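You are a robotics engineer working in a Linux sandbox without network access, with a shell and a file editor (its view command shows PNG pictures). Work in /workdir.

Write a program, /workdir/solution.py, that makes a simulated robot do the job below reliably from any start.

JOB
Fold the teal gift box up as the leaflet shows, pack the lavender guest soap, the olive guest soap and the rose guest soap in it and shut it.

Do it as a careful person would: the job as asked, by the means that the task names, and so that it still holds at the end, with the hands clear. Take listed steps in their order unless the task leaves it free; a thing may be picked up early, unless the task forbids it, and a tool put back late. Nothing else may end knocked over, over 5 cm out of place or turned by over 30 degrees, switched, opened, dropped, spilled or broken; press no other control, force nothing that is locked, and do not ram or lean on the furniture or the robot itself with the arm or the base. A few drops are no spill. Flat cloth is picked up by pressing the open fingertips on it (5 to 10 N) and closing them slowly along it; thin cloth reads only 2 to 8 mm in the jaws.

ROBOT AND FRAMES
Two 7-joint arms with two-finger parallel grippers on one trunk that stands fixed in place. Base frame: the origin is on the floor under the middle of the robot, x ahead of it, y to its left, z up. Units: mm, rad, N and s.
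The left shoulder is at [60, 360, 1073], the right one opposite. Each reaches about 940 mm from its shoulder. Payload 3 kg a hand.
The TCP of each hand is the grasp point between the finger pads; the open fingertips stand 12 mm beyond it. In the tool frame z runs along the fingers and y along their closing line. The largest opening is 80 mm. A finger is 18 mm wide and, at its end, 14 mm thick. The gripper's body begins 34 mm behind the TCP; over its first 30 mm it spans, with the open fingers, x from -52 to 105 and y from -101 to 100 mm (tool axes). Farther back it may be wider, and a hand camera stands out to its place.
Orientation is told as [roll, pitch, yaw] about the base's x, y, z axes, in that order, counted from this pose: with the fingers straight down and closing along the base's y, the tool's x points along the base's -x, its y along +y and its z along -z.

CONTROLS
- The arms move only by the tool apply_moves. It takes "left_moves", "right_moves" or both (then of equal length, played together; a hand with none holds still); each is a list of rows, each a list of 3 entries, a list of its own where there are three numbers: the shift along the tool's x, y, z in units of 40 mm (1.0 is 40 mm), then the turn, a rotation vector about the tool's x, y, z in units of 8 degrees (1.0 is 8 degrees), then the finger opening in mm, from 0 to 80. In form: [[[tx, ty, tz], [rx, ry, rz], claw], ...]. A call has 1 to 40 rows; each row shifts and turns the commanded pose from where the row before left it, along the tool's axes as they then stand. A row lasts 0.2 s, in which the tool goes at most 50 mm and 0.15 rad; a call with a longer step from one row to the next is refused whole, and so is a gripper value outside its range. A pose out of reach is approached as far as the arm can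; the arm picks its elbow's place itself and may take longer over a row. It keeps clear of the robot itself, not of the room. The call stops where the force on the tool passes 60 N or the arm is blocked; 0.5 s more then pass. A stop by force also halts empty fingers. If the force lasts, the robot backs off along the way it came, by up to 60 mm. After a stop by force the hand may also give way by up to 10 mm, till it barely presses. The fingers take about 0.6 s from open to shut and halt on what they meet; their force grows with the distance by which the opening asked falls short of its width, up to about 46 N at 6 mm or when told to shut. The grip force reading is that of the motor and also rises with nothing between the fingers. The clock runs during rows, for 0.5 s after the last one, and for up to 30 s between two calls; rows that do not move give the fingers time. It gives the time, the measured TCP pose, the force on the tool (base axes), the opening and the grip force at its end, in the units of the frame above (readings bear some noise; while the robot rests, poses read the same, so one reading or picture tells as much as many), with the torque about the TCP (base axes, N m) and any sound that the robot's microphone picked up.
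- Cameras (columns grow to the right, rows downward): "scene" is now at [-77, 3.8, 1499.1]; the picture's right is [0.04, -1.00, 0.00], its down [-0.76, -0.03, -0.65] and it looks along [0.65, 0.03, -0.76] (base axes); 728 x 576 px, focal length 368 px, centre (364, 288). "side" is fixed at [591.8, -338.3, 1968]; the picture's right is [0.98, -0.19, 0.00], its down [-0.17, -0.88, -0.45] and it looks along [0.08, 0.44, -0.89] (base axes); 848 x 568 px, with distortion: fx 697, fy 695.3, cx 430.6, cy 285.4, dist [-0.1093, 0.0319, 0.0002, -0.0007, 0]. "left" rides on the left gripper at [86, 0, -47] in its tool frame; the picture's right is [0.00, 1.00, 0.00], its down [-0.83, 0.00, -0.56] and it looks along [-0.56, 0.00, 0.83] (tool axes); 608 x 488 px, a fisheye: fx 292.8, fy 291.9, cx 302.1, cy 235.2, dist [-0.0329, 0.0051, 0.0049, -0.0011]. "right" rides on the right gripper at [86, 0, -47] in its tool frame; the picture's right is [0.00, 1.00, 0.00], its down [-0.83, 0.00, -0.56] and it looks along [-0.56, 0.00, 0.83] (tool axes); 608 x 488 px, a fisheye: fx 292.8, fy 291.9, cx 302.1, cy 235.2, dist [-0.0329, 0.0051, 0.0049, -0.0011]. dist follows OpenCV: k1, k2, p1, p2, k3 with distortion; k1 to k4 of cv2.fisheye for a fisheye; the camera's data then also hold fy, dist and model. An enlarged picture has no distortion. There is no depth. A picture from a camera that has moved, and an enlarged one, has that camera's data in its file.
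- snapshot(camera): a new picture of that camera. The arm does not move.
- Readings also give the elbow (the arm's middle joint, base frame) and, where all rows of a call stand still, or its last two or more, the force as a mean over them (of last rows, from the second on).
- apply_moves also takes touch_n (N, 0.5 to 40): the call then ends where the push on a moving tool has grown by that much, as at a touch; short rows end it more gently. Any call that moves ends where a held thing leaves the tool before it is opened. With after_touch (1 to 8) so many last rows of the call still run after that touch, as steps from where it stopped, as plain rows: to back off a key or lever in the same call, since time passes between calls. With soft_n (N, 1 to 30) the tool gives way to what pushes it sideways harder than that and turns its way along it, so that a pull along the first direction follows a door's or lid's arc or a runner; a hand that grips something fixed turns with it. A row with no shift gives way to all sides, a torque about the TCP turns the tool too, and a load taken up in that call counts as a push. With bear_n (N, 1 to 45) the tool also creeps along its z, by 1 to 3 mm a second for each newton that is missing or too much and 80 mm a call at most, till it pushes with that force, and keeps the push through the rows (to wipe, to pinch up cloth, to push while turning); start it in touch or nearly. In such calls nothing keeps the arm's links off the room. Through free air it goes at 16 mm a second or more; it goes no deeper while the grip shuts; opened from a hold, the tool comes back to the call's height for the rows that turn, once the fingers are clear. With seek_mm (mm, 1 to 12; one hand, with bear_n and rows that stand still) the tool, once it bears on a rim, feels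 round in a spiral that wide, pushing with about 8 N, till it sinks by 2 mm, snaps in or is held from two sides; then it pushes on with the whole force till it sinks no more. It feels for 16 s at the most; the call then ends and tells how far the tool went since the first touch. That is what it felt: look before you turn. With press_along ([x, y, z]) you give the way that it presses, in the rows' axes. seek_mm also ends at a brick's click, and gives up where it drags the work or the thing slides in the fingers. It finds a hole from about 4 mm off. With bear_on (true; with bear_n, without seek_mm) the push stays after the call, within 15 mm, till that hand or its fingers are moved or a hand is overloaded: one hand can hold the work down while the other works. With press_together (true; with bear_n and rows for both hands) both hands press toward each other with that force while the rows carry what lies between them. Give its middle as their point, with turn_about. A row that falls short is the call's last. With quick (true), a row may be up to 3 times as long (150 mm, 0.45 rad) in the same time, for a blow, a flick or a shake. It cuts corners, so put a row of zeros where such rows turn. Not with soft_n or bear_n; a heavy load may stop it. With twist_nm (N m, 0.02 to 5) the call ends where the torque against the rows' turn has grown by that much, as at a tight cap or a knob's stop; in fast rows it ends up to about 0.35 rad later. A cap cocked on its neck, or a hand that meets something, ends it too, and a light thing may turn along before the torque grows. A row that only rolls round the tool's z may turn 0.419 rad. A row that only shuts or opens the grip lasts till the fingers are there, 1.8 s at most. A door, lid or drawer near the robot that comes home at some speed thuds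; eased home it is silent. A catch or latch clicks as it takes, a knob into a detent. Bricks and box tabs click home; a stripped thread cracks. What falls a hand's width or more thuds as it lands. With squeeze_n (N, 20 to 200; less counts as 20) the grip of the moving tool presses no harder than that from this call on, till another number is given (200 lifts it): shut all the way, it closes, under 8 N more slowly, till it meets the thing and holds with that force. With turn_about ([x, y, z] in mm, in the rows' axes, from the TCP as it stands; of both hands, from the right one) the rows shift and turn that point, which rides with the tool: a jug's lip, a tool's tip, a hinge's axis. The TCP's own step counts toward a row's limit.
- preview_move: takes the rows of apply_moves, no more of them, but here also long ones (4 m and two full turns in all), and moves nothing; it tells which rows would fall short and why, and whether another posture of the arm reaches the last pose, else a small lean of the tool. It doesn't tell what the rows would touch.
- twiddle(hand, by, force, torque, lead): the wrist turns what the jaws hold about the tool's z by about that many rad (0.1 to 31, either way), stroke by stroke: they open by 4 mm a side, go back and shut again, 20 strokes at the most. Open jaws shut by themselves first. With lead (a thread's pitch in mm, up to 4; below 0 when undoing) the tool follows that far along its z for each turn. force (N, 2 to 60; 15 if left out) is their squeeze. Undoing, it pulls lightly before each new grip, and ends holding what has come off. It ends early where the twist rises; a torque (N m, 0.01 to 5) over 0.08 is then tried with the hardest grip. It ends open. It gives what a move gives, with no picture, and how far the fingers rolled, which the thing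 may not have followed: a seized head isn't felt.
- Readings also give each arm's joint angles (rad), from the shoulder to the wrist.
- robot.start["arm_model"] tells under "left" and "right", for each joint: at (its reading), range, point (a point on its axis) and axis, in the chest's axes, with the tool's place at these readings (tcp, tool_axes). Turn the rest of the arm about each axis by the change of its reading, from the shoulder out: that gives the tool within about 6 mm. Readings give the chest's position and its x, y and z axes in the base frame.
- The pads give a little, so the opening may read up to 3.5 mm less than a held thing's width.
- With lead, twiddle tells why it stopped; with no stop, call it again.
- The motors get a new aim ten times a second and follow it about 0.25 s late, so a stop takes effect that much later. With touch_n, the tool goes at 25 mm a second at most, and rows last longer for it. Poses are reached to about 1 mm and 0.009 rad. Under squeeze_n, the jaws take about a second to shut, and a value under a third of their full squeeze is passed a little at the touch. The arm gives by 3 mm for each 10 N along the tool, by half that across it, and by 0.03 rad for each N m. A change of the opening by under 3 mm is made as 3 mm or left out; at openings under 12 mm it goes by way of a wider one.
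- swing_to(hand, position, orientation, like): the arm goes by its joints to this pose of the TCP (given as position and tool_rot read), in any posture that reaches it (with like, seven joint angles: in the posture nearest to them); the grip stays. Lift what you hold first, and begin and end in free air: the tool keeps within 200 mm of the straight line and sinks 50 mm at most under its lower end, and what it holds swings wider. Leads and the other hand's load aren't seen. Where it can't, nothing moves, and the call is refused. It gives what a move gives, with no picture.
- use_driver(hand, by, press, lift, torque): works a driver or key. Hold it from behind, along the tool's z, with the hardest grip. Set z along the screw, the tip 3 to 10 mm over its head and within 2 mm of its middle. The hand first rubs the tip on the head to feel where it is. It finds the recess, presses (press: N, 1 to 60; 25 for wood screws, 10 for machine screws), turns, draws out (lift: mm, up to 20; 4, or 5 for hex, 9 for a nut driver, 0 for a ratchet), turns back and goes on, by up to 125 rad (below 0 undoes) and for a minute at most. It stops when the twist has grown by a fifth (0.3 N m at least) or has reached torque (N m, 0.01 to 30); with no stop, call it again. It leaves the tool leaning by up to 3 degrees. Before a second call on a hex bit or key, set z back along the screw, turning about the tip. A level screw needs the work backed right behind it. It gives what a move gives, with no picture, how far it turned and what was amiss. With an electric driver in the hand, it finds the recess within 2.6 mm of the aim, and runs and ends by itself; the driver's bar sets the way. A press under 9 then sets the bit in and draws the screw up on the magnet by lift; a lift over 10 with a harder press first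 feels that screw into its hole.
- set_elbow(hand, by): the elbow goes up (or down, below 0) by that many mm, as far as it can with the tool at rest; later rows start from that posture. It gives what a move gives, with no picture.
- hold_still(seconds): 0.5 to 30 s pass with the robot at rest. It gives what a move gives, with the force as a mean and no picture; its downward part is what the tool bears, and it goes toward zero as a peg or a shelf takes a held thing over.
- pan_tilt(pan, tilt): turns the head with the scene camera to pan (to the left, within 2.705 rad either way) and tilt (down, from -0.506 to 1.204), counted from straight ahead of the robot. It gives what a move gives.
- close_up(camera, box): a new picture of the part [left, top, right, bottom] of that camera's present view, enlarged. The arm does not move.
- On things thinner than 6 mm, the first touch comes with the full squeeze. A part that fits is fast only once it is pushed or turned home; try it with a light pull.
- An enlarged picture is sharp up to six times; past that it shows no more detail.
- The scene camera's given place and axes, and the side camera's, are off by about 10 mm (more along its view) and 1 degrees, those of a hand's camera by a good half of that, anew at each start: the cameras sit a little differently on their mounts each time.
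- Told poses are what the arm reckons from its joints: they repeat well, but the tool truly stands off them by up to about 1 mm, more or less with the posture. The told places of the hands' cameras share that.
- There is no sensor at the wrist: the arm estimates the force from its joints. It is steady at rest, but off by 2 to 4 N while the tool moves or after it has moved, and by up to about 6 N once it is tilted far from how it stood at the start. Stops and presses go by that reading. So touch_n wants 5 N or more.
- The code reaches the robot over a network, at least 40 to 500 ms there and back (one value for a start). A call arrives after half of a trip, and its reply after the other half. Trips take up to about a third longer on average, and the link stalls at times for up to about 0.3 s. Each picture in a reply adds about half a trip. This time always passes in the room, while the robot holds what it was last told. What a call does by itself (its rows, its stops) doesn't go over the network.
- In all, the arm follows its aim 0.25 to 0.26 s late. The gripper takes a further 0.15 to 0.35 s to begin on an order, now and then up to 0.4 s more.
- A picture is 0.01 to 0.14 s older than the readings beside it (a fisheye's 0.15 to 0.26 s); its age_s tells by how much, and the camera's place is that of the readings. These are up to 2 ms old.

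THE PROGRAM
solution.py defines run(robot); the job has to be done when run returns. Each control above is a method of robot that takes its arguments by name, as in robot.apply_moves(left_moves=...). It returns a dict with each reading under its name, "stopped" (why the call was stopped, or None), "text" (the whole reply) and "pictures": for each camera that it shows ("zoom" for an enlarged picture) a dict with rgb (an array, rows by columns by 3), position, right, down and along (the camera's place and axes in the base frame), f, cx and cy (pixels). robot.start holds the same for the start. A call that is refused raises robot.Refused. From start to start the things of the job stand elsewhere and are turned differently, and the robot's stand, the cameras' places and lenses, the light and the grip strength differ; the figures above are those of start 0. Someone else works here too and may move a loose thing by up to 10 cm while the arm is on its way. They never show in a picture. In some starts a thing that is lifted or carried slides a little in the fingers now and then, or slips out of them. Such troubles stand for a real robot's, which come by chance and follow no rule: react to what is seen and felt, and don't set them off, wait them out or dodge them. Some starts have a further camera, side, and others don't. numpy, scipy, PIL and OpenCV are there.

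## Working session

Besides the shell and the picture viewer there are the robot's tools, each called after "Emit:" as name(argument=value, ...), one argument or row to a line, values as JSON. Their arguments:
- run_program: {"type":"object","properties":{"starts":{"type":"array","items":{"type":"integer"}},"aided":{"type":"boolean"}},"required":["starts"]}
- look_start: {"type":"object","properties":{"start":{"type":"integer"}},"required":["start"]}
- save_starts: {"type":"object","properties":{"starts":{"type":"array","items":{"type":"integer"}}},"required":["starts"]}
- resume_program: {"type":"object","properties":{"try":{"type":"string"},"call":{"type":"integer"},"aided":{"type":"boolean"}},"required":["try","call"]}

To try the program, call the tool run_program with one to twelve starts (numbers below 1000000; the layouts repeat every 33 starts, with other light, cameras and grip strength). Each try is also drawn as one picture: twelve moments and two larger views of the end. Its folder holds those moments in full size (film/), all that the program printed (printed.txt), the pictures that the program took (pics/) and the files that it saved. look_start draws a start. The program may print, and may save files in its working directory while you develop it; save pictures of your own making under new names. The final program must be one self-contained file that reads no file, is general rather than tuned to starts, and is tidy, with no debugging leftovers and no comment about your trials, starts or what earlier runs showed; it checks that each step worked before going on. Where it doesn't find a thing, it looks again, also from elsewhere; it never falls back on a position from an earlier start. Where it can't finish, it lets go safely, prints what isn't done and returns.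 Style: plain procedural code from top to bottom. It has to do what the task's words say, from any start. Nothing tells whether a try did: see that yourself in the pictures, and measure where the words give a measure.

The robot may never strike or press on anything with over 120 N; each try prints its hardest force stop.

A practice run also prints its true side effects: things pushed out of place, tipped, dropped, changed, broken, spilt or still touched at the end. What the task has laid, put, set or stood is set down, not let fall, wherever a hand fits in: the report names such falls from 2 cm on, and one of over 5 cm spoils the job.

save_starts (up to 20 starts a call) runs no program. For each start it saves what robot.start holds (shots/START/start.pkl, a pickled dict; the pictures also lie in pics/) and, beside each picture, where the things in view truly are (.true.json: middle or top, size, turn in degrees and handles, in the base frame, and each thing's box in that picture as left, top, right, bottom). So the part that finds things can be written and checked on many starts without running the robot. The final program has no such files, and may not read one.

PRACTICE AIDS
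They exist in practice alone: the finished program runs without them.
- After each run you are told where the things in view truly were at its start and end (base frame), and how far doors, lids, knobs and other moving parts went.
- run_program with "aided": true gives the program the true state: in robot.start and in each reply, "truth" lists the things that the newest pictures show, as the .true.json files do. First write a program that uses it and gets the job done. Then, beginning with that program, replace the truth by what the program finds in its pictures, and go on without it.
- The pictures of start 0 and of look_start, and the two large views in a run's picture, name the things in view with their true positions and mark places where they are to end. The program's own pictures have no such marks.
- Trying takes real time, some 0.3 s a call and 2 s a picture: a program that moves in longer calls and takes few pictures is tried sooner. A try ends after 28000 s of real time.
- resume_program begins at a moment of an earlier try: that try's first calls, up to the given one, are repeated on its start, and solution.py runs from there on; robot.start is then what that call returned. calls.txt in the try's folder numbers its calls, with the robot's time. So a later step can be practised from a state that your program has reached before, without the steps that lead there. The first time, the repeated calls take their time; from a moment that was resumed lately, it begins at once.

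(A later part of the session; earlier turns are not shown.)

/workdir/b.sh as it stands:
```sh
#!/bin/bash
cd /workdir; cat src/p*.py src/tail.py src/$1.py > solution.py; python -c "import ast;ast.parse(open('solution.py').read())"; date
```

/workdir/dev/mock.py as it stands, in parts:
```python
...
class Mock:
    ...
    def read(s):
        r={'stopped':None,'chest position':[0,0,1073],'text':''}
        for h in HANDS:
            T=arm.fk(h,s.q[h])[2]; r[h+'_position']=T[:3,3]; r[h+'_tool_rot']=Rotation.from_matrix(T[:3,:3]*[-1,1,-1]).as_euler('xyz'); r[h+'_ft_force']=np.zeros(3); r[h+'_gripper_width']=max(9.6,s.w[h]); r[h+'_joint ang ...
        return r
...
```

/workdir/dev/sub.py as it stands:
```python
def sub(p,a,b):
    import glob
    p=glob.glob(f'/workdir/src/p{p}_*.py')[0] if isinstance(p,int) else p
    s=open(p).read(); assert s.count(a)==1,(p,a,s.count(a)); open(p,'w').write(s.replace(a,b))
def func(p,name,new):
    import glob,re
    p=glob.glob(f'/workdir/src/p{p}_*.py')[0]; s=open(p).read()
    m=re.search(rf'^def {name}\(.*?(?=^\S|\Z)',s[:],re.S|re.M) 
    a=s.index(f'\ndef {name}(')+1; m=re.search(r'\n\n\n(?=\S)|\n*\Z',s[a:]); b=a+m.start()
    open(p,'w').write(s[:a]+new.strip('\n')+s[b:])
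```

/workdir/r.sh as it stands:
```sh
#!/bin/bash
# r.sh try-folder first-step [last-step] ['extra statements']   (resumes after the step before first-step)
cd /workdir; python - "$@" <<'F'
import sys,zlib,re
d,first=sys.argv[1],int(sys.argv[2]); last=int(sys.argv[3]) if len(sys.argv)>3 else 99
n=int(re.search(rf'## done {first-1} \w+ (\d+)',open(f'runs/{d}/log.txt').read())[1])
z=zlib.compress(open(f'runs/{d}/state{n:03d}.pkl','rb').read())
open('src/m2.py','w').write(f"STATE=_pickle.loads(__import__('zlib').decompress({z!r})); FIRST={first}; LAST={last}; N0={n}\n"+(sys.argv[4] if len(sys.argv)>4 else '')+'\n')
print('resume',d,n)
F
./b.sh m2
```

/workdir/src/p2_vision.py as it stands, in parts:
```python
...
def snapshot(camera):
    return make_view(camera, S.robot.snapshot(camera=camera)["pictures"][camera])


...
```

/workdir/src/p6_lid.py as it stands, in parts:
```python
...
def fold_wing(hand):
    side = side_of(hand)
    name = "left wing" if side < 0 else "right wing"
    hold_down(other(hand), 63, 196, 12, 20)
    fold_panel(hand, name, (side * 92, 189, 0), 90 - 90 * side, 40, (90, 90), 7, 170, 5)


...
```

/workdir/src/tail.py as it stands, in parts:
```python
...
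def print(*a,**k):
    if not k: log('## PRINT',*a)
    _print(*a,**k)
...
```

```bash
cd /workdir && cat src/tail.py | head -n 70; python - <<'F'
import re
for s in (1032,1033,1035):
    L=[l.split() for l in open(f'runs/092_start{s}/calls.txt')]
    t0=0; out=[]
    for n,t,_,k in L:
        t=float(t); c={'apply_moves':'','swing_to':'S','close_up':'C','hold_still':'H','snapshot':'P'}[k]
        out.append(f"\n[{n}]C" if c=='C' else f"{c}{t-t0:.1f}"); t0=t
    txt=' '.join(out); txt=re.sub(r'(\n\[\d+\]C )+(?=\n)','',txt)
    print('=====',s); print('\n'.join(txt.split('\n')[-24:]))
F
```

```text
import sys as _sys, time as _time, pickle as _pickle, traceback as _tb
np.set_printoptions(suppress=True,precision=1,linewidth=200)
ABBR={"left side":"LS","right side":"RS","left front ear":"LFE","right front ear":"RFE","left back ear":"LBE","right back ear":"RBE","front wall":"FW","wall top":"WT","inner wall":"IW","back wall":"BW","lid":"LID","left lid wing":"LW","right lid wing":"RW","lid flap":"FL"}
TR={}; SHOWN={}
def log(*a):
    with open('log.txt','a') as f: print(*a,file=f)
class Spy:
    def __init__(s,r): s.r=r; s.start=r.start; s.Refused=r.Refused; s.n=0; s.t=0
    def __getattr__(s,name):
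        def call(**kw):
            fs=[f.name for f in _tb.extract_stack()][:-1]; fs=fs[len(fs)-fs[::-1].index('run'):]
            try: r=getattr(s.r,name)(**kw)
            except s.Refused as e: log('## REFUSED',s.n,name,e); raise
            s.n+=1; s.t=r.get('clock',s.t)
            for t in r.get('truth') or []: TR[t['name'].replace('teal gift box','box')]=t
            now={a:round(TR['box '+k]['now']) for k,a in ABBR.items() if 'box '+k in TR}
            for k,t in TR.items():
                if k=='box' or 'soap' in k or 'towel' in k: now[k[:4]]=(*[round(v) for v in t['centre']],round(t.get('yaw') or 0),round(t.get('tilt',0)))
            ch=[k for k in now if k not in SHOWN or np.abs(np.subtract(now[k],SHOWN[k])).max()>(k not in('WT','IW'))]; SHOWN.update({k:now[k] for k in ch})
            o=[f'{s.n} t{s.t:.0f}','/'.join(f for f in fs if f not in('play','move','go','<genexpr>','<listcomp>','attempt','stage','_run'))[-40:]]
            if 'left_position' in r and hasattr(S,'box'):
                S.read=r
                for h in HANDS:
                    if h+'_moves' in kw: o+=[h[0].upper(),where(h),'F',np.round(ground_frame()[:3,:3].T@r[h+'_ft_force']).astype(int),f"g{r[h+'_gripper_width']:.1f}"]
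            if r.get('stopped'): o+=['touch' if 'as much as was asked' in r['stopped'] else 'STOP:'+r['stopped'][26:150]]
            o+=['SHORT:'+l.split('can: ')[-1][:110] for l in r['text'].split('\n') if 'out of reach' in l]
            if name=='swing_to': o+=['swing',kw['hand'],np.array(r[kw['hand']+'_joint angles'])]
            if r.get('heard'): o+=['HEARD',r['heard']]
            with open('text.txt','a') as f: print(s.n,[l for l in r['text'].split('\n') if not l.startswith(('left_','right_','chest','head','clock')) or 'joint a' in l or 'elbow' in l],file=f)
            log(*o,*[f'{k}={now[k]}'.replace(' ','') for k in ch]); return r
        return call
def cmp(tag):
    if 'box' not in TR: return log('##',tag,S.robot.n,box_place(),' '.join(f"{a}={S.box[k.replace('lid ','')]:.0f}" for k,a in ABBR.items()))
    T=TR['box']; c=carried(tray_frame(),[0,0,1.5])
    log('##',tag,S.robot.n,f't{S.robot.t:.0f}',np.round(box_place()),'err',np.array([*(c-T['centre']),wrap(S.box['yaw']-T['yaw'])]),' '.join(f"{a}={S.box[k.replace('lid ','')]:.0f}/{TR['box '+k]['now']:.0f}" for k,a in ABBR.items() if 'box '+k in TR and (k.replace('lid ','') in S.unchecked or abs(S.box[k.replace('lid ','')]-TR['box '+k]['now'])>8)))
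_rc=read_creases; _lk=look; LQ=[]
def read_creases(view,panels):
    q=_rc(view,panels); LQ.append((q,view)); return q
def look():
    LQ.clear(); un=dict(S.unchecked)
    try: _lk()
    finally:
        view=LQ[-1][1]; u2,S.unchecked=S.unchecked,un; cmp('look '+'/'.join(f'{max(a for a,_ in LQ[k:k+2]):.2f}' for k in range(0,min(16,len(LQ)),2))+(f" tip{S.box['tipped']:.0f}" if S.box['tipped'] else '')); S.unchecked=u2
        im=view.rgb.astype(np.uint8); _pickle.dump((SimpleNamespace(**{**vars(view),'rgb':im}),dict(S.box),S.mount,TR),open(f'look{S.robot.n:03d}.pkl','wb'))
        for f in box_faces(): cv2.polylines(im,[np.round(project(view,f)).astype(np.int32)],True,(255,255,0))
        cv2.imwrite(f'look{S.robot.n:03d}.jpg',im[...,::-1])
def keep(): _pickle.dump({k:(SimpleNamespace(**{**vars(v),'rgb':v.rgb.astype(np.uint8)}) if k=='scene' else v) for k,v in vars(S).items() if k not in('robot','read')},open(f'state{S.robot.n:03d}.pkl','wb'))
_ss=spot_soap
def spot_soap(view,name):
    r=_ss(view,name); t=TR.get(name+' guest soap')
    if not r: log('## soap',name,view.camera,'none')
    if r:
        log('## soap',name,view.camera,np.round([r[k] for k in 'xyz']),r['size'][1],*(['err',np.array([r[k] for k in 'xyz'])-t['centre'],round(wrap(r['yaw']-t['yaw'],180),1)] if t else []))
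    if 1:
        im=view.rgb.astype(np.uint8); _pickle.dump((SimpleNamespace(**{**vars(view),'rgb':im}),dict(S.box),S.mount,TR),open(f'soap{S.robot.n:03d}.pkl','wb'))
    return r
_at=attempt; FIRST=0; LAST=99; NSTEP=[0]
def attempt(step,*a):
    NSTEP[0]+=1
    if NSTEP[0]==FIRST: vars(S).update(STATE); S.scene=snapshot('scene'); wait(0.5)
    if not FIRST<=NSTEP[0]<=LAST: return
    _at(step,*a); keep(); log('## done',NSTEP[0],step.__name__,S.robot.n,f't{S.robot.t:.0f}')
_print=print
def print(*a,**k):
    if not k: log('## PRINT',*a)
    _print(*a,**k)
_run=run; N0=0
def run(robot):
===== 1032
[93]C 3.2 S2.9 1.5 2.9 0.7 4.4 0.8 1.8 S2.6 1.8 
[104]C 2.8 S2.6 1.4 2.8 0.8 4.4 0.8 1.8 S2.7 1.6 
[115]C 2.2 S4.8 1.0 P0.1 S4.9 1.4 
[122]C 1.9 S2.2 1.1 P0.1 2.6 2.6 1.8 1.6 S1.7 1.3 2.5 0.8 1.8 3.6 1.2 3.1 6.2 H6.6 1.5 1.0 1.2 1.8 S2.5 1.6 S2.7 2.2 
[149]C 2.6 S2.7 1.5 2.3 1.8 1.8 S2.2 1.6 2.8 0.7 1.8 3.6 1.2 3.1 6.2 H6.6 1.4 1.1 1.8 1.0 S2.7 1.6 S2.6 2.2 
[174]C 3.2 S2.7 1.5 2.8 1.8 1.2 S2.2 1.2 2.5 3.4 1.2 2.8 H5.6 2.1 1.8 1.6 2.0 2.5 3.4 1.2 1.8 1.3 1.8 1.6 1.0 1.2 1.8 S2.8 1.3 S2.7 2.1 
[206]C 3.4 S2.7 1.3 2.6 1.8 1.8 S2.2 1.4 2.5 3.4 1.2 2.8 H5.5 2.2 1.8 1.6 2.0 2.5 3.4 1.3 2.2 2.1 1.8 1.6 1.2 1.8 1.8 S2.6 1.6 S2.7 2.1 
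[238]C 3.6 S2.7 1.4 2.7 1.8 2.4 S2.2 1.6 3.2 0.9 1.8 4.6 2.3 3.6 3.9 5.6 2.0 2.0 2.0 1.6 1.0 1.2 1.7 1.2 2.4 0.7 0.8 2.0 2.5 1.8 1.3 1.1 1.6 1.2 1.4 1.1 S2.7 1.6 S2.4 2.2 
[279]C 3.5 S2.3 1.0 2.1 1.4 4.8 1.2 1.3 1.0 1.4 2.6 1.8 H4.6 1.1 1.4 S2.8 1.8 
[297]C 2.3 S2.5 1.2 2.2 1.2 5.7 H3.6 5.8 1.6 1.4 1.7 1.6 2.9 1.8 H4.5 1.2 2.3 S3.7 2.0 
[317]C 3.2 S4.6 1.6 2.1 1.2 5.9 1.2 1.4 1.2 S2.5 1.8 
[329]C 3.3 S3.6 2.0 2.7 1.8 1.1 S1.6 1.8 3.0 0.7 1.8 3.6 1.2 1.1 7.6 H5.5 1.6 2.3 1.2 2.4 S2.3 1.5 S2.8 2.4 
[354]C 3.0 S3.3 1.7 2.4 1.8 1.6 S2.2 1.9 2.6 0.8 1.7 3.6 1.2 1.0 7.6 H5.6 2.3 1.3 2.3 1.6 S2.5 1.4 S2.4 2.3 
[379]C 2.6 S2.4 1.8 2.6 1.8 2.4 S3.3 2.0 2.4 0.8 1.8 3.6 1.2 0.9 5.6 H1.6 1.4 1.2 2.3 1.6 S2.6 1.6 S2.6 2.0 
[404]C 3.1 S2.3 1.2 2.2 1.4 5.9 1.2 1.4 2.0 1.7 2.6 1.7 H4.6 1.2 2.3 S4.5 2.6 
[425]C 2.1 S2.1 1.6 P0.1 1.4 0.9 2.4 1.7 1.3 1.0 2.5 2.1 3.8 
[439]C 1.3 1.4 1.1 1.4 1.9 S2.5 2.2 
[450]C 2.6 S1.9 2.4 P0.1 1.4 1.5 3.1 1.9 1.4 1.0 2.3 2.0 3.6 
[464]C 1.2 1.4 1.0 1.2 2.0 S2.3 2.0 
[474]C 1.9 S1.9 1.4 P0.1 1.4 0.9 2.4 1.7 1.4 1.0 2.5 2.0 3.6 
[488]C 1.2 1.6 1.2 1.2 1.9 S2.4 2.0 
[500]C 1.9 S3.8 1.2 1.5 2.5 1.8 0.9 S2.0 1.6 6.8 2.6 0.7 1.4 1.8 3.5 4.6 1.4 2.0 S3.7 1.8 1.6 H6.5 4.4 2.0 H3.6 0.8 S1.9 1.4 
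[529]C 1.5 S2.7 1.7 3.0 H4.6 2.2 H3.5 S2.6 1.7 
[539]C
===== 1033
[114]C 2.9 S2.3 1.4 2.7 0.8 4.3 0.8 1.8 S2.4 2.1 
[125]C 2.3 S4.9 0.9 P0.1 S5.4 1.5 
[132]C 2.6 S2.0 1.9 P0.0 2.8 2.7 1.8 1.7 S2.3 1.5 2.8 0.9 1.8 3.6 1.1 3.3 6.2 H6.6 2.1 0.9 1.1 1.8 S2.3 1.5 S2.9 2.0 
[159]C 3.3 S2.4 1.6 2.4 1.8 1.6 S2.1 1.7 3.3 0.7 1.8 3.5 1.2 3.2 6.1 H6.6 1.4 1.9 1.8 0.9 S2.4 1.6 S2.6 1.9 
[184]C 3.0 S2.7 1.6 2.3 1.8 1.1 S2.1 1.2 2.5 3.4 1.2 2.7 H5.6 2.1 1.8 1.7 2.0 2.5 3.4 1.2 2.5 1.4 1.7 1.6 1.0 1.1 1.8 S2.4 2.4 S2.7 1.9 
[216]C 3.6 S2.3 1.4 2.2 1.8 1.6 S2.2 1.4 2.5 3.4 1.4 2.7 H5.6 2.9 2.5 1.6 2.0 2.5 3.3 1.2 1.8 1.3 1.8 1.6 1.1 1.8 1.0 S2.3 1.6 S2.8 2.0 
[248]C 3.4 S2.6 1.4 2.5 1.8 1.5 S2.3 1.6 3.2 0.7 1.8 4.6 1.3 3.6 4.0 5.5 1.4 1.5 1.5 1.6 1.5 1.6 1.6 1.5 2.0 1.7 1.7 1.6 1.1 1.6 1.2 2.4 0.7 0.8 2.0 2.2 1.8 1.3 2.1 1.6 2.0 1.6 1.8 1.6 1.1 1.4 0.9 S2.4 1.5 S2.6 1.9 
[300]C 3.8 S2.9 0.9 2.2 1.4 0.9 1.1 1.6 1.4 1.1 S3.1 1.7 
[313]C 3.6 S2.3 1.1 2.1 1.2 5.1 1.2 1.3 1.0 1.2 2.6 1.8 H4.5 1.2 1.3 S2.9 2.0 
[331]C 2.8 S2.6 1.2 2.2 1.3 5.8 H3.6 5.7 1.0 1.5 1.7 1.6 2.6 1.8 H4.5 1.2 2.2 S4.6 2.0 
[351]C 3.4 S4.3 1.9 2.2 1.3 6.5 2.0 1.3 1.2 S2.8 1.8 
[363]C 2.4 S2.6 1.7 2.5 1.8 1.1 S1.5 1.7 2.8 0.7 1.8 3.6 1.1 1.0 7.6 H5.5 1.7 2.3 1.2 2.4 S1.8 1.5 S2.5 1.8 
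[388]C 3.4 S2.5 1.8 2.2 1.7 2.2 S3.4 2.0 2.7 0.7 1.8 3.6 1.1 1.0 7.6 H5.5 1.6 1.2 2.3 1.6 S3.3 1.6 S2.5 1.7 
[413]C 2.8 S2.5 1.7 2.6 1.8 2.2 S2.6 1.8 2.5 1.6 1.7 3.6 1.2 0.9 5.6 H1.6 1.3 1.2 2.4 1.5 S2.5 1.8 S2.5 1.8 
[438]C 3.4 S2.2 1.3 2.1 1.2 5.8 1.6 1.3 2.0 1.8 2.6 1.7 H4.6 1.1 2.2 S4.3 1.9 
[459]C 1.7 S2.1 1.4 P0.1 1.4 0.7 2.6 1.7 1.3 1.0 2.4 1.9 3.6 
[473]C 1.6 1.5 1.2 1.2 1.9 S2.3 1.9 
[484]C 1.7 S2.8 1.3 P0.1 1.3 0.8 2.6 1.6 1.4 1.0 2.7 2.0 3.6 
[498]C 1.5 1.4 1.1 1.2 1.9 S2.3 2.0 
[508]C 1.7 S2.0 1.3 P0.1 1.4 0.9 2.3 1.7 1.4 1.1 3.0 1.7 3.6 
[522]C 1.5 1.4 1.1 1.2 2.1 S2.2 2.1 
[534]C 1.7 S3.9 0.9 1.6 2.4 1.8 1.0 S1.9 1.6 6.7 2.5 0.8 1.4 1.7 3.6 4.5 2.2 2.0 S3.8 1.8 1.6 H6.5 4.4 1.9 H3.6 0.8 S1.9 1.3 
[563]C 1.6 S2.7 1.1 2.8 H4.6 2.1 H3.6 S2.5 1.7 
[573]C
===== 1035
[88]C 3.3 S2.2 1.4 2.8 0.8 4.5 0.8 1.8 S2.6 1.9 
[99]C 3.1 S3.1 1.8 2.6 0.9 6.1 0.8 1.9 S2.5 1.8 
[110]C 2.5 S4.9 1.0 P0.2 S5.0 1.6 
[117]C 2.0 S2.0 1.2 P0.1 3.1 2.7 1.9 1.9 S1.9 1.5 2.6 0.8 1.8 3.7 1.2 3.3 6.2 H6.6 1.5 1.0 1.2 1.9 S2.4 1.8 S3.0 2.1 
[144]C 2.9 S2.6 1.4 2.3 1.8 1.7 S2.2 1.8 2.7 0.8 1.9 3.6 1.2 3.3 6.2 H6.7 1.4 1.2 1.9 1.0 S2.6 1.8 S2.7 2.0 
[169]C 3.1 S2.9 1.6 2.7 1.9 1.4 S2.1 1.3 2.5 3.5 1.2 2.9 H5.6 2.2 1.8 1.7 2.0 2.6 3.4 1.3 1.8 1.6 1.8 1.8 1.0 1.0 2.0 S2.7 1.6 S2.8 2.1 
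[201]C 3.7 S2.5 1.5 2.4 1.8 1.6 S2.5 1.4 2.6 3.4 1.3 2.8 H5.6 2.4 1.9 1.6 2.0 2.6 4.2 1.2 1.9 1.4 2.0 1.6 1.2 1.9 1.0 S2.6 1.8 S3.7 2.0 
[233]C 3.7 S2.7 1.8 2.6 1.9 2.2 S2.4 1.6 3.4 0.9 1.8 4.6 1.4 3.7 4.2 5.6 1.6 1.9 2.1 2.3 2.2 1.6 1.2 1.6 1.5 2.4 0.9 0.8 2.0 2.8 1.8 0.8 2.1 1.8 1.2 1.5 1.0 S2.6 1.8 S2.7 2.1 
[275]C 3.9 S2.3 1.1 2.2 1.2 4.9 1.2 1.4 1.1 1.2 2.8 1.8 H4.7 1.2 1.4 S3.1 2.3 
[293]C 3.4 S3.6 1.4 2.2 1.5 5.8 H3.7 5.8 1.6 1.5 1.8 1.6 3.0 1.8 H4.6 1.3 2.2 S4.2 2.2 
[313]C 3.5 S4.8 1.8 2.3 1.2 5.9 1.0 1.4 1.3 S3.4 2.2 
[325]C 2.6 S3.7 2.0 2.4 1.8 1.4 S1.9 1.8 2.6 0.9 1.8 3.6 2.0 1.1 7.6 H5.6 1.7 1.6 1.4 2.6 S2.2 1.8 S2.9 2.8 
[350]C 3.0 S2.7 2.6 2.5 1.9 1.7 S2.9 2.1 2.9 0.8 1.8 3.7 1.2 1.0 7.7 H5.6 1.6 1.3 2.4 1.8 S2.7 1.8 S2.5 2.0 
[375]C 2.9 S2.6 1.9 2.7 1.8 2.4 S2.6 2.2 2.7 0.8 1.8 3.7 2.0 1.1 5.7 H1.6 1.6 1.2 2.7 1.7 S2.7 1.8 S2.7 2.8 
[400]C 3.4 S3.1 1.5 2.1 1.5 5.8 1.9 1.4 2.2 1.6 3.1 1.8 H4.7 1.4 2.5 S4.7 3.0 
[421]C 2.2 S5.4 1.8 P0.2 1.4 1.0 2.4 1.8 1.4 1.0 2.7 6.0 3.7 
[435]C 2.0 1.5 1.0 1.2 2.1 S2.4 2.1 
[446]C 2.1 S2.5 1.6 P0.1 1.5 1.0 2.4 1.8 1.4 1.0 2.6 1.5 3.6 
[460]C 1.3 1.4 1.2 1.3 2.0 S2.3 2.0 
[470]C 2.1 S2.1 1.6 P0.2 1.4 1.0 2.6 1.8 1.4 1.0 2.7 1.2 3.7 
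[484]C 1.3 1.6 1.3 1.2 2.0 S2.2 2.0 
[496]C 1.9 S3.7 1.1 1.6 2.8 1.8 1.2 S2.1 1.7 7.0 2.6 0.8 1.4 1.8 3.7 4.6 1.5 2.0 S3.7 1.9 1.7 H6.6 4.5 2.0 H3.6 0.9 S2.3 1.8 
[525]C 1.8 S3.1 2.0 2.8 H4.6 2.4 H3.6 S3.1 2.8 
[535]C
```

```bash
cd /workdir && cp solution.py final_091.py && sed -n '243,270p' runs/092_start1035/calls.txt | tr '\n' ';' && cat > solution.py <<'F'
def run(robot):
    print(robot.start["text"])
    robot.snapshot(camera="left")
    raise SystemExit
F
```

```text
243 511.4 s apply_moves;244 513.2 s apply_moves;245 517.8 s apply_moves;246 519.2 s apply_moves;247 522.9 s apply_moves;248 527.1 s apply_moves;249 532.7 s apply_moves;250 534.3 s apply_moves;251 536.2 s apply_moves;252 538.3 s apply_moves;253 540.6 s apply_moves;254 542.8 s apply_moves;255 544.4 s apply_moves;256 545.6 s apply_moves;257 547.2 s apply_moves;258 548.7 s apply_moves;259 551.1 s apply_moves;260 552.0 s apply_moves;261 552.8 s apply_moves;262 554.8 s apply_moves;263 557.6 s apply_moves;264 559.4 s apply_moves;265 560.2 s apply_moves;266 562.3 s apply_moves;267 564.1 s apply_moves;268 565.3 s apply_moves;269 566.8 s apply_moves;270 567.8 s apply_moves;
```

Emit:
resume_program(
  try="092_start1033",
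  call=306,
  aided=true,
)

```text
start 1033: the program ran to its end; ended at 603 s after 1 calls; force stops 1, the hardest at 60 N; side effects: gift box front is still touched; gift box inner is still touched; picture: runs/093_start1033/film.png
truly, at the start (base frame, mm): teal gift box middle [583.0, 199.0, 743.0], turned -33.0 degrees; lavender guest soap middle [587.0, -118.0, 762.0], turned 143.0 degrees; teal gift box inside top [584.0, 200.0, 744.0], turned -33.0 degrees; olive guest soap middle [540.0, -173.0, 762.0], turned 140.0 degrees; rose guest soap middle [494.0, -228.0, 762.0], turned 137.0 degrees; soap drying board middle [540.0, -173.0, 746.0], turned 140.0 degrees; teal gift box back wall middle [630.0, 270.0, 743.0], turned to -0.0 degrees (shut 90.0, open 0.0); teal gift box right front ear middle [635.0, 59.0, 743.0], turned to -0.0 degrees (shut 90.0, open 0.0); teal gift box right back ear middle [731.0, 203.0, 743.0], turned to 0.0 degrees (shut 90.0, open 0.0); teal gift box right side middle [684.0, 132.0, 743.0], turned to 0.0 degrees (shut 90.0, open 0.0); teal gift box inner wall middle [506.0, 82.0, 743.0], turned to -0.0 degrees (shut 90.0, open 0.0); teal gift box lid middle [675.0, 337.0, 743.0], turned to -0.0 degrees (shut 90.0, open 0.0); hand towel middle [605.0, -461.0, 1174.0], its own corners [[485.0, -479.0, 1046.0], [723.0, -458.0, 1048.0], [718.0, -435.0, 1056.0], [487.0, -468.0, 1057.0]], 6% lying open; teal gift box front wall middle [536.0, 127.0, 743.0], turned to -0.0 degrees (shut 90.0, open 0.0); teal gift box right lid wing middle [768.0, 279.0, 743.0], turned to 0.0 degrees (shut 90.0, open 0.0); teal gift box wall top middle [521.0, 104.0, 743.0], turned to -0.0 degrees (shut 90.0, open 0.0)
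truly, at the end (base frame, mm): teal gift box middle [489.0, 207.0, 743.0], turned -77.0 degrees; lavender guest soap middle [587.0, -118.0, 762.0], turned 143.0 degrees; teal gift box inside top [491.0, 207.0, 744.0], turned -77.0 degrees; olive guest soap middle [540.0, -173.0, 762.0], turned 140.0 degrees; rose guest soap middle [494.0, -228.0, 762.0], turned 137.0 degrees; teal gift box wall top middle [432.0, 194.0, 791.0], turned to 83.3 degrees (shut 90.0, open 0.0); teal gift box inner wall middle [436.0, 194.0, 768.0], turned to 97.1 degrees (shut 90.0, open 0.0); teal gift box front wall middle [429.0, 193.0, 767.0], turned to 89.6 degrees (shut 90.0, open 0.0); teal gift box left front ear middle [418.0, 260.0, 767.0], turned to 89.6 degrees (shut 90.0, open 0.0); teal gift box right side middle [511.0, 112.0, 767.0], turned to 89.0 degrees (shut 90.0, open 0.0); teal gift box left side middle [468.0, 301.0, 767.0], turned to 89.0 degrees (shut 90.0, open 0.0); teal gift box right back ear middle [562.0, 151.0, 767.0], turned to 87.9 degrees (shut 90.0, open 0.0); teal gift box left back ear middle [532.0, 288.0, 767.0], turned to 87.2 degrees (shut 90.0, open 0.0); teal gift box back wall middle [573.0, 225.0, 743.0], turned to -0.0 degrees (shut 90.0, open 0.0); teal gift box lid middle [652.0, 243.0, 743.0], turned to 0.1 degrees (shut 90.0, open 0.0); teal gift box right lid wing middle [678.0, 137.0, 743.0], turned to 0.1 degrees (shut 90.0, open 0.0)
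truly, parts that move: teal gift box back wall turns from 90 (shut) to 0 (open) degrees: -0 at the start, -0.6 to 0.1 on the way, -0 at the end; teal gift box right front ear turns from 90 (shut) to 0 (open) degrees: -0 at the start, -0 to 133.7 on the way, 89.6 at the end; teal gift box right back ear turns from 90 (shut) to 0 (open) degrees: 0 at the start, 0 to 150.7 on the way, 87.9 at the end; teal gift box right side turns from 90 (shut) to 0 (open) degrees: 0 at the start, 0 to 134 on the way, 89 at the end; teal gift box inner wall turns from 90 (shut) to 0 (open) degrees: -0 at the start, -0 to 120 on the way, 97.1 at the end; teal gift box lid turns from 90 (shut) to 0 (open) degrees: -0 at the start, -0 to 0.3 on the way, 0.1 at the end; teal gift box front wall turns from 90 (shut) to 0 (open) degrees: -0 at the start, -0 to 96 on the way, 89.6 at the end; teal gift box right lid wing turns from 90 (shut) to 0 (open) degrees: 0 at the start, 0 to 0.1 on the way, 0.1 at the end
clock: 602.9
left_position: [432.1, 192.5, 782.9]
left_tool_rot: [0.003, 0.002, -1.351]
left_ft_force: [0.1, -1.1, -0.7]
left_moment: [0.14, 0.01, -0.1]
left_gripper_width: 9.5
left_grasp_force: 55.7
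left_joint angles: [-0.932, 0.805, 1.122, 2.541, -1.372, 0.726, -0.014]
left_elbow: [270.0, 518.1, 1267.0]
right_position: [345.7, -280.0, 1110.5]
right_tool_rot: [0.0, 0.004, 0.0]
right_ft_force: [0.2, 1.6, -0.2]
right_moment: [-0.09, 0.17, -0.07]
right_gripper_width: 30.4
right_grasp_force: 0.0
right_joint angles: [0.468, -0.86, -0.161, 2.697, -0.124, 1.304, 0.394]
right_elbow: [-99.8, -456.0, 1340.9]
left joints allow a turn about the tool's z of: [3.665, -3.84]
chest position: [0.3, 0.1, 1073.1]
chest axes: [[1.0, 0.0, -0.0001], [0.0, 1.0, -0.0001], [0.0001, 0.0001, 1.0]]
head pan, tilt: [-0.003, 0.86]
stops so far: 1, the hardest at 60 N
stopped in row 2 (left hand): the force on the tool passed its limit at 60 N (the readings are from after the stop); the commanded pose is now the measured one
```

Emit:
resume_program(
  try="092_start1035",
  call=265,
  aided=true,
)

```text
start 1035: the program ran to its end; ended at 564 s after 1 calls; force stops 0; side effects: gift box front is still touched; gift box roll is still touched; gift box inner is still touched; picture: runs/094_start1035/film.png
truly, at the start (base frame, mm): teal gift box middle [657.0, 175.0, 745.0], turned 16.0 degrees; lavender guest soap middle [870.0, -111.0, 764.0], turned 108.0 degrees; teal gift box inside top [656.0, 176.0, 747.0], turned 16.0 degrees; olive guest soap middle [801.0, -130.0, 764.0], turned 105.0 degrees; rose guest soap middle [731.0, -148.0, 764.0], turned 102.0 degrees; hand towel middle [653.0, -415.0, 1177.0], its own corners [[532.0, -415.0, 1049.0], [770.0, -429.0, 1051.0], [768.0, -405.0, 1059.0], [535.0, -404.0, 1060.0]], 6% lying open; teal gift box back wall middle [634.0, 257.0, 745.0], turned to -0.0 degrees (shut 90.0, open 0.0); teal gift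 box left back ear middle [518.0, 224.0, 745.0], turned to 0.0 degrees (shut 90.0, open 0.0); teal gift box lid middle [612.0, 335.0, 745.0], turned to -0.0 degrees (shut 90.0, open 0.0); teal gift box left lid wing middle [506.0, 308.0, 745.0], turned to 0.0 degrees (shut 90.0, open 0.0); teal gift box left side middle [540.0, 142.0, 745.0], turned to 0.0 degrees (shut 90.0, open 0.0); teal gift box lid flap middle [592.0, 408.0, 745.0], turned to 0.0 degrees (shut 90.0, open 0.0); soap drying board middle [801.0, -130.0, 749.0], turned 105.0 degrees; teal gift box right back ear middle [750.0, 289.0, 745.0], turned to 0.0 degrees (shut 90.0, open 0.0); teal gift box front wall middle [680.0, 92.0, 745.0], turned to -0.0 degrees (shut 90.0, open 0.0); teal gift box left front ear middle [564.0, 58.0, 745.0], turned to -0.0 degrees (shut 90.0, open 0.0)
truly, at the end (base frame, mm): teal gift box middle [568.0, 172.0, 745.0], turned -81.0 degrees; lavender guest soap middle [870.0, -111.0, 764.0], turned 108.0 degrees; teal gift box inside top [570.0, 172.0, 747.0], turned -81.0 degrees; olive guest soap middle [801.0, -130.0, 764.0], turned 105.0 degrees; rose guest soap middle [731.0, -148.0, 764.0], turned 102.0 degrees; teal gift box right front ear middle [521.0, 96.0, 770.0], turned to 90.0 degrees (shut 90.0, open 0.0); teal gift box left front ear middle [500.0, 230.0, 770.0], turned to 90.0 degrees (shut 90.0, open 0.0); teal gift box wall top middle [511.0, 163.0, 794.0], turned to 82.5 degrees (shut 90.0, open 0.0); teal gift box inner wall middle [514.0, 164.0, 771.0], turned to 98.0 degrees (shut 90.0, open 0.0); teal gift box front wall middle [507.0, 163.0, 770.0], turned to 90.5 degrees (shut 90.0, open 0.0); teal gift box right side middle [582.0,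 76.0, 770.0], turned to 88.9 degrees (shut 90.0, open 0.0); teal gift box left side middle [553.0, 268.0, 770.0], turned to 88.9 degrees (shut 90.0, open 0.0); teal gift box right back ear middle [645.0, 111.0, 770.0], turned to 71.6 degrees (shut 90.0, open 0.0); teal gift box left back ear middle [617.0, 250.0, 770.0], turned to 86.9 degrees (shut 90.0, open 0.0); teal gift box back wall middle [653.0, 185.0, 746.0], turned to 0.0 degrees (shut 90.0, open 0.0); teal gift box right lid wing middle [751.0, 89.0, 746.0], turned to 0.0 degrees (shut 90.0, open 0.0)
truly, parts that move: teal gift box back wall turns from 90 (shut) to 0 (open) degrees: -0 at the start, -0 to 0.2 on the way, 0 at the end; teal gift box left back ear turns from 90 (shut) to 0 (open) degrees: 0 at the start, 0 to 149.4 on the way, 86.9 at the end; teal gift box lid turns from 90 (shut) to 0 (open) degrees: -0 at the start, -0 to -0 on the way, -0 at the end; teal gift box left lid wing turns from 90 (shut) to 0 (open) degrees: 0 at the start, 0 to 0 on the way, 0 at the end; teal gift box left side turns from 90 (shut) to 0 (open) degrees: 0 at the start, 0 to 133.7 on the way, 88.9 at the end; teal gift box lid flap turns from 90 (shut) to 0 (open) degrees: 0 at the start, 0 to 0 on the way, 0 at the end; teal gift box right back ear turns from 90 (shut) to 0 (open) degrees: 0 at the start, 0 to 151.9 on the way, 71.6 at the end; teal gift box front wall turns from 90 (shut) to 0 (open) degrees: -0 at the start, -0 to 92.8 on the way, 90.5 at the end
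clock: 563.6
left_position: [502.6, 207.0, 808.8]
left_tool_rot: [0.003, -0.201, -1.403]
left_ft_force: [-4.5, 3.8, 28.9]
left_mean force: [-4.53, 3.69, 28.84]
left_still pressing with: 30
left_moment: [-0.05, 0.03, 0.35]
left_gripper_width: 0.0
left_grasp_force: 17.9
left_joint angles: [-0.873, 0.653, 0.979, 2.468, -0.979, 0.403, -0.482]
left_elbow: [259.0, 490.9, 1295.9]
right_position: [520.7, 95.3, 764.9]
right_tool_rot: [0.14, -0.18, 1.714]
right_ft_force: [3.2, -0.8, -2.4]
right_mean force: [3.13, -0.86, -2.31]
right_moment: [0.15, -0.48, 0.08]
right_gripper_width: 10.9
right_grasp_force: 23.1
right_joint angles: [0.145, 0.929, 0.641, 1.754, -0.454, 0.675, -0.775]
right_elbow: [342.8, -269.0, 1208.9]
right joints allow a turn about the tool's z of: [3.665, -3.142]
chest position: [-0.4, -0.2, 1072.9]
chest axes: [[1.0, 0.0, 0.0006], [0.0, 1.0, 0.0001], [-0.0006, -0.0001, 1.0]]
head pan, tilt: [0.047, 0.766]
```

```bash
cd /workdir && grep -H 'passed its limit' runs/0[4-9]*/log.txt | cut -c6-230 | tail -n 40; ls runs/0[4-9]*/log.txt | wc -l
```

```text
046_start0/log.txt:337 t765 roll_front R [ 68.1 -51.4  50. ] F [2 1 5] g36.2 STOP:nd): the force on the tool passed its limit at 64 N (the readings are from after the stop); the commanded pose is now the me LS=88 RS=85 RFE=92
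055_start10/log.txt:133 t335 fold_ears/fold_ear L [-106.9  -62.7   51.3] F [ 0 -1 -1] g80.0 STOP:nd): the force on the tool passed its limit at 76 N (the readings are from after the stop); the commanded pose is now the me box
055_start10/log.txt:## PRINT fold_ears: the left hand did not get where it was sent (stopped in row 3 (right hand): the force on the tool passed its limit at 76 N (the readings are from after the stop); the commanded pose is 
055_start10/log.txt:238 t589 roll_front R [ 67.4 -51.2  37.4] F [ 0 -2 -1] g27.0 STOP:nd): the force on the tool passed its limit at 70 N (the readings are from after the stop); the commanded pose is now the me LS=82 RS=83 RF
055_start10/log.txt:301 t723 roll_front/lift_edge/come_down/travel R [  52.4 -182.8   16. ] F [0 0 1] g10.0 STOP:nd): the force on the tool passed its limit at 60 N (the readings are from after the stop); the commanded pose i
055_start10/log.txt:## PRINT roll_front: the right hand did not get where it was sent (stopped in row 4 (right hand): the force on the tool passed its limit at 60 N (the readings are from after the stop); the commanded pose i
055_start5/log.txt:266 t579 roll_front R [ 65.3 -43.8  56.2] F [1 2 0] g36.1 STOP:nd): the force on the tool passed its limit at 65 N (the readings are from after the stop); the commanded pose is now the me LS=86 RS=86 RFE=87
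058_start14/log.txt:98 t233 fold_panel/look/look/match_box/park/rise L [-49.7   0.3   5.1] F [ 0 -1 -1] g49.5 STOP:d): the force on the tool passed its limit at 60 N (the readings are from after the stop); the commanded pose 
059_start19/log.txt:38 t75 place_blank/push_blank/come_down L [-154.2  183.1    0.9] F [0 2 1] g5.8 STOP:nd): the force on the tool passed its limit at 60 N (the readings are from after the stop); the commanded pose is now th
145
```

```bash
cd /workdir && python - <<'F'
exec(open('dev/sub.py').read())
sub(6,"40, (90, 90), 7, 170, 5)","40, (90, 90), 7, 160, 5)")
F
./r.sh 090_start755 12
```

```text
resume 090_start755 374
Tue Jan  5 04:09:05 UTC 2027
```

Emit:
resume_program(
  try="090_start755",
  call=374,
  aided=true,
)

```text
start 755: the program ran to its end; ended at 1241 s after 212 calls; force stops 0; side effects: none; picture: runs/095_start755/film.png
truly, at the start (base frame, mm): teal gift box middle [603.0, 430.0, 734.0], turned 48.0 degrees; lavender guest soap middle [666.0, 161.0, 753.0], turned -152.0 degrees; teal gift box inside top [602.0, 431.0, 735.0], turned 48.0 degrees; olive guest soap middle [696.0, 96.0, 753.0], turned -155.0 degrees; rose guest soap middle [726.0, 30.0, 753.0], turned -158.0 degrees; hand towel middle [689.0, -209.0, 1165.0], its own corners [[573.0, -243.0, 1037.0], [806.0, -190.0, 1039.0], [798.0, -168.0, 1047.0], [573.0, -232.0, 1048.0]], 6% lying open; teal gift box left lid wing middle [404.0, 462.0, 734.0], turned to 0.0 degrees (shut 90.0, open 0.0); teal gift box left back ear middle [459.0, 398.0, 734.0], turned to 0.0 degrees (shut 90.0, open 0.0); teal gift box lid middle [480.0, 542.0, 734.0], turned to -0.0 degrees (shut 90.0, open 0.0); teal gift box back wall middle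 [539.0, 487.0, 734.0], turned to -0.0 degrees (shut 90.0, open 0.0); teal gift box lid flap middle [423.0, 593.0, 734.0], turned to 0.0 degrees (shut 90.0, open 0.0); soap drying board middle [696.0, 96.0, 737.0], turned -155.0 degrees; teal gift box left side middle [522.0, 340.0, 734.0], turned to 0.0 degrees (shut 90.0, open 0.0); teal gift box right lid wing middle [551.0, 625.0, 734.0], turned to 0.0 degrees (shut 90.0, open 0.0); teal gift box right back ear middle [621.0, 576.0, 734.0], turned to 0.0 degrees (shut 90.0, open 0.0); teal gift box left front ear middle [587.0, 282.0, 734.0], turned to -0.0 degrees (shut 90.0, open 0.0)
truly, at the end (base frame, mm): teal gift box middle [460.0, 247.0, 734.0], turned 13.0 degrees; lavender guest soap middle [497.0, 262.0, 746.0], turned -77.0 degrees; teal gift box inside top [460.0, 248.0, 735.0], turned 13.0 degrees; olive guest soap middle [454.0, 253.0, 746.0], turned -78.0 degrees; rose guest soap middle [412.0, 244.0, 746.0], turned -77.0 degrees; hand towel middle [689.0, -209.0, 1165.0], its own corners [[573.0, -243.0, 1037.0], [806.0, -190.0, 1039.0], [798.0, -168.0, 1047.0], [573.0, -232.0, 1048.0]], 6% lying open; teal gift box left back ear middle [379.0, 287.0, 758.0], turned to 89.5 degrees (shut 90.0, open 0.0); teal gift box back wall middle [446.0, 308.0, 758.0], turned to 87.6 degrees (shut 90.0, open 0.0); teal gift box lid middle [458.0, 253.0, 779.0], turned to 95.4 degrees (shut 90.0, open 0.0); teal gift box right back ear middle [514.0, 320.0, 758.0], turned to 89.5 degrees (shut 90.0, open 0.0); teal gift box left lid wing middle [370.0, 231.0, 761.0], turned to 93.2 degrees (shut 90.0, open 0.0); teal gift box left side middle [366.0, 224.0, 758.0], turned to 89.7 degrees (shut 90.0, open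 0.0); teal gift box right lid wing middle [547.0, 273.0, 761.0], turned to 93.1 degrees (shut 90.0, open 0.0); teal gift box wall top middle [473.0, 190.0, 782.0], turned to 91.0 degrees (shut 90.0, open 0.0); teal gift box right side middle [554.0, 269.0, 758.0], turned to 89.7 degrees (shut 90.0, open 0.0); teal gift box lid flap middle [472.0, 198.0, 756.0], turned to 84.2 degrees (shut 90.0, open 0.0)
truly, parts that move: teal gift box left lid wing turns from 90 (shut) to 0 (open) degrees: 0 at the start, 0 to 161 on the way, 93.2 at the end; teal gift box left back ear turns from 90 (shut) to 0 (open) degrees: 0 at the start, 0 to 150.5 on the way, 89.5 at the end; teal gift box lid turns from 90 (shut) to 0 (open) degrees: -0 at the start, -0.4 to 95.4 on the way, 95.4 at the end; teal gift box back wall turns from 90 (shut) to 0 (open) degrees: -0 at the start, -0.5 to 90.5 on the way, 87.6 at the end; teal gift box lid flap turns from 90 (shut) to 0 (open) degrees: 0 at the start, 0 to 117 on the way, 84.2 at the end; teal gift box left side turns from 90 (shut) to 0 (open) degrees: 0 at the start, 0 to 132.7 on the way, 89.7 at the end; teal gift box right lid wing turns from 90 (shut) to 0 (open) degrees: 0 at the start, 0 to 161 on the way, 93.1 at the end; teal gift box right back ear turns from 90 (shut) to 0 (open) degrees: 0 at the start, 0 to 151.9 on the way, 89.5 at the end
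The box is folded, packed and shut.
```

```bash
cd /workdir && grep -E 'tuck_flap|shut_lid|look ' runs/095_start755/log.txt | grep -v swing | cut -c1-200; echo; grep -E 'tuck_flap |shut_lid ' runs/090_start755/log.txt | grep -v swing | cut -c1-200
```

```text
## look 0.99/0.99 tip1 401 t853 [629. 400. 110.] err [-1.2 -1.2 -0.  -0.2] RW=93/94
## look 0.95/0.95 tip1 426 t915 [629. 402. 110.] err [-1.2 -0.6 -0.   0.1] LW=93/94
## look 0.98/0.97 tip1 451 t968 [628. 402. 110.] err [-3.2 -1.8 -0.   0.1] FL=70/62
## look 1.00/1.00 469 t1009 [459. 250.  14.] err [-2.5  0.3 -0.7 -1. ] 
## look 0.98/1.00 494 t1053 [459. 250.  14.] err [-2.5  0.2 -0.7 -1.1] 
## look 0.98/0.97 519 t1098 [459. 250.  14.] err [-2.2  0.3 -0.7 -1.1] 
## look 1.00/1.00 543 t1144 [457. 251.  13.] err [-1.7  0.3 -0.7 -0.8] 
548 t1149 shut_lid/tuck_flap/travel R [-138.2 -320.   294. ] F [-1  0  1] g50.0
550 t1154 shut_lid/tuck_flap/travel R [ -0.4 -58.1 187.9] F [2 0 3] g50.0
551 t1156 shut_lid/tuck_flap/press_on/travel R [  0.9 -66.5  58.4] F [3 0 2] g50.0
552 t1158 shut_lid/tuck_flap/press_on/touch_down R [  1.  -67.1  48.3] F [1 1 2] g50.0 touch
553 t1160 shut_lid/tuck_flap/press_on/bear R [  1.3 -66.6  47.7] F [-2 -1 14] g50.4
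554 t1161 shut_lid/tuck_flap/travel L [-32.1 241.3 264.1] F [-4  2  1] g0.0
556 t1165 shut_lid/tuck_flap/travel L [ -0.4 224.5  65.4] F [-1  1  5] g0.0
557 t1172 shut_lid/tuck_flap L [  0.6  89.  109.5] F [-2  1  4] g39.9 LBE=89 BW=87 LID=5 oliv=(454,258,746,-77,0)
558 t1174 shut_lid/tuck_flap L [-0.6 54.1 80. ] F [-1  2  4] g78.0 RBE=90 BW=90 LID=38
559 t1175 shut_lid/tuck_flap R [  1.1 -66.4  50.3] F [3 2 2] g50.0
560 t1177 shut_lid/tuck_flap R [   0.6 -111.1   61.5] F [3 2 1] g50.0
561 t1178 shut_lid/tuck_flap L [ 0.3 35.4 57.7] F [-1  0  5] g78.0 LID=61
562 t1182 shut_lid/tuck_flap R [  0.4 -65.3  96.3] F [2 1 2] g50.0
563 t1187 shut_lid/tuck_flap L [ 1.  32.1 44.6] F [ 0 12 16] g78.8 R [ -0.2 -54.6  57. ] F [ 3 -5  2] g50.0 BW=86 LID=79 FL=104
564 t1188 shut_lid/tuck_flap R [  -0.1 -112.5   86.4] F [2 1 2] g50.0 FL=93 box=(460,248,734,13,0) lave=(497,263,746,-77,0) oliv=(454,254,746,-78,0) rose=(412,245,746,-77,0)
565 t1190 shut_lid/tuck_flap/park/rise R [   0.  -113.6  208.4] F [1 0 1] g50.0
567 t1196 shut_lid/tuck_flap/park/travel R [-231.4 -492.2  366. ] F [ 0 -1  2] g50.0
568 t1198 shut_lid/tuck_flap L [-0.6 29.3 31.7] F [-1  1  6] g78.0 BW=88 LID=94 FL=85
569 t1205 shut_lid/tuck_flap/wait
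570 t1209 shut_lid/tuck_flap L [  0.7 159.6  65.2] F [-1 -1  3] g78.0
571 t1211 shut_lid/lid_excess/rise L [  0.7 159.5 200.2] F [-2  0  0] g78.0
572 t1215 shut_lid/lid_excess/wait
573 t1216 shut_lid/lid_excess/park/rise L [  1.  159.6 208.3] F [-2  2  2] g78.0
575 t1219 shut_lid/lid_excess/park/travel L [-52.8 247.  316.4] F [-2  0  0] g78.0
576 t1219 shut_lid/lid_excess/close_up
577 t1220 shut_lid/travel L [-33.9 137.2 230.2] F [-2  0  3] g59.8
579 t1224 shut_lid/travel L [ -0.  -35.2  95.9] F [-2  0  0] g59.8
580 t1227 shut_lid L [  0.3 -35.2  52. ] F [-3  0  1] g59.8
581 t1231 shut_lid/wait
582 t1234 shut_lid/lid_excess/rise L [ -0.3 -35.1 200.2] F [-2  0  2] g59.8
583 t1237 shut_lid/lid_excess/wait
585 t1241 shut_lid/lid_excess/park/travel L [-54.4 251.6 316.8] F [-4 -1  0] g59.8
586 t1241 shut_lid/lid_excess/close_up
## done 20 shut_lid 586 t1241

555 t1174 shut_lid/tuck_flap L [  0.9  89.  109.6] F [-1  0  3] g39.9 BW=87 LID=5
556 t1177 shut_lid/tuck_flap L [-0.1 54.6 80.8] F [0 1 6] g77.7 LBE=90 BW=90 LID=37
557 t1178 shut_lid/tuck_flap R [ -0.2 -66.3  51.7] F [1 1 1] g50.4
558 t1179 shut_lid/tuck_flap R [  -0.6 -110.5   62.9] F [2 0 1] g50.4
559 t1181 shut_lid/tuck_flap L [ 0.1 35.  58.8] F [-3  1  5] g77.7 LID=60 box=(460,250,734,14,0) lave=(498,266,746,-76,0)
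560 t1185 shut_lid/tuck_flap R [  0.6 -65.5  95.3] F [2 0 2] g50.4 rose=(413,245,746,-76,0)
561 t1189 shut_lid/tuck_flap L [ 0.5 30.5 45.4] F [-1  9 15] g78.4 R [  0.  -55.1  56.2] F [ 1 -4  2] g50.4 BW=86 LID=79 FL=107 oliv=(455,255,746,-77,0)
562 t1191 shut_lid/tuck_flap R [  -1.  -112.6   86.4] F [2 1 2] g50.4 FL=94 box=(460,247,734,13,0) lave=(498,263,746,-77,0) oliv=(455,253,746,-77,0) rose=(413,243,746,-77,0)
566 t1200 shut_lid/tuck_flap L [-0.6 28.7 31.9] F [-2  1  5] g77.7 BW=88 LID=94 FL=85
568 t1211 shut_lid/tuck_flap L [ -0.  159.6  65.1] F [-2  1  1] g77.7 RS=90
577 t1228 shut_lid L [ -0.2 -33.5  52. ] F [-2  1  3] g59.8
## done 20 shut_lid 583 t1243
```

```bash
cd /workdir && sed -i 's/40, (90, 90), 7, 160, 5)/40, (90, 90), 7, 150, 5)/' solution.py && grep -c '7, 150, 5)' solution.py
```

```text
1
```

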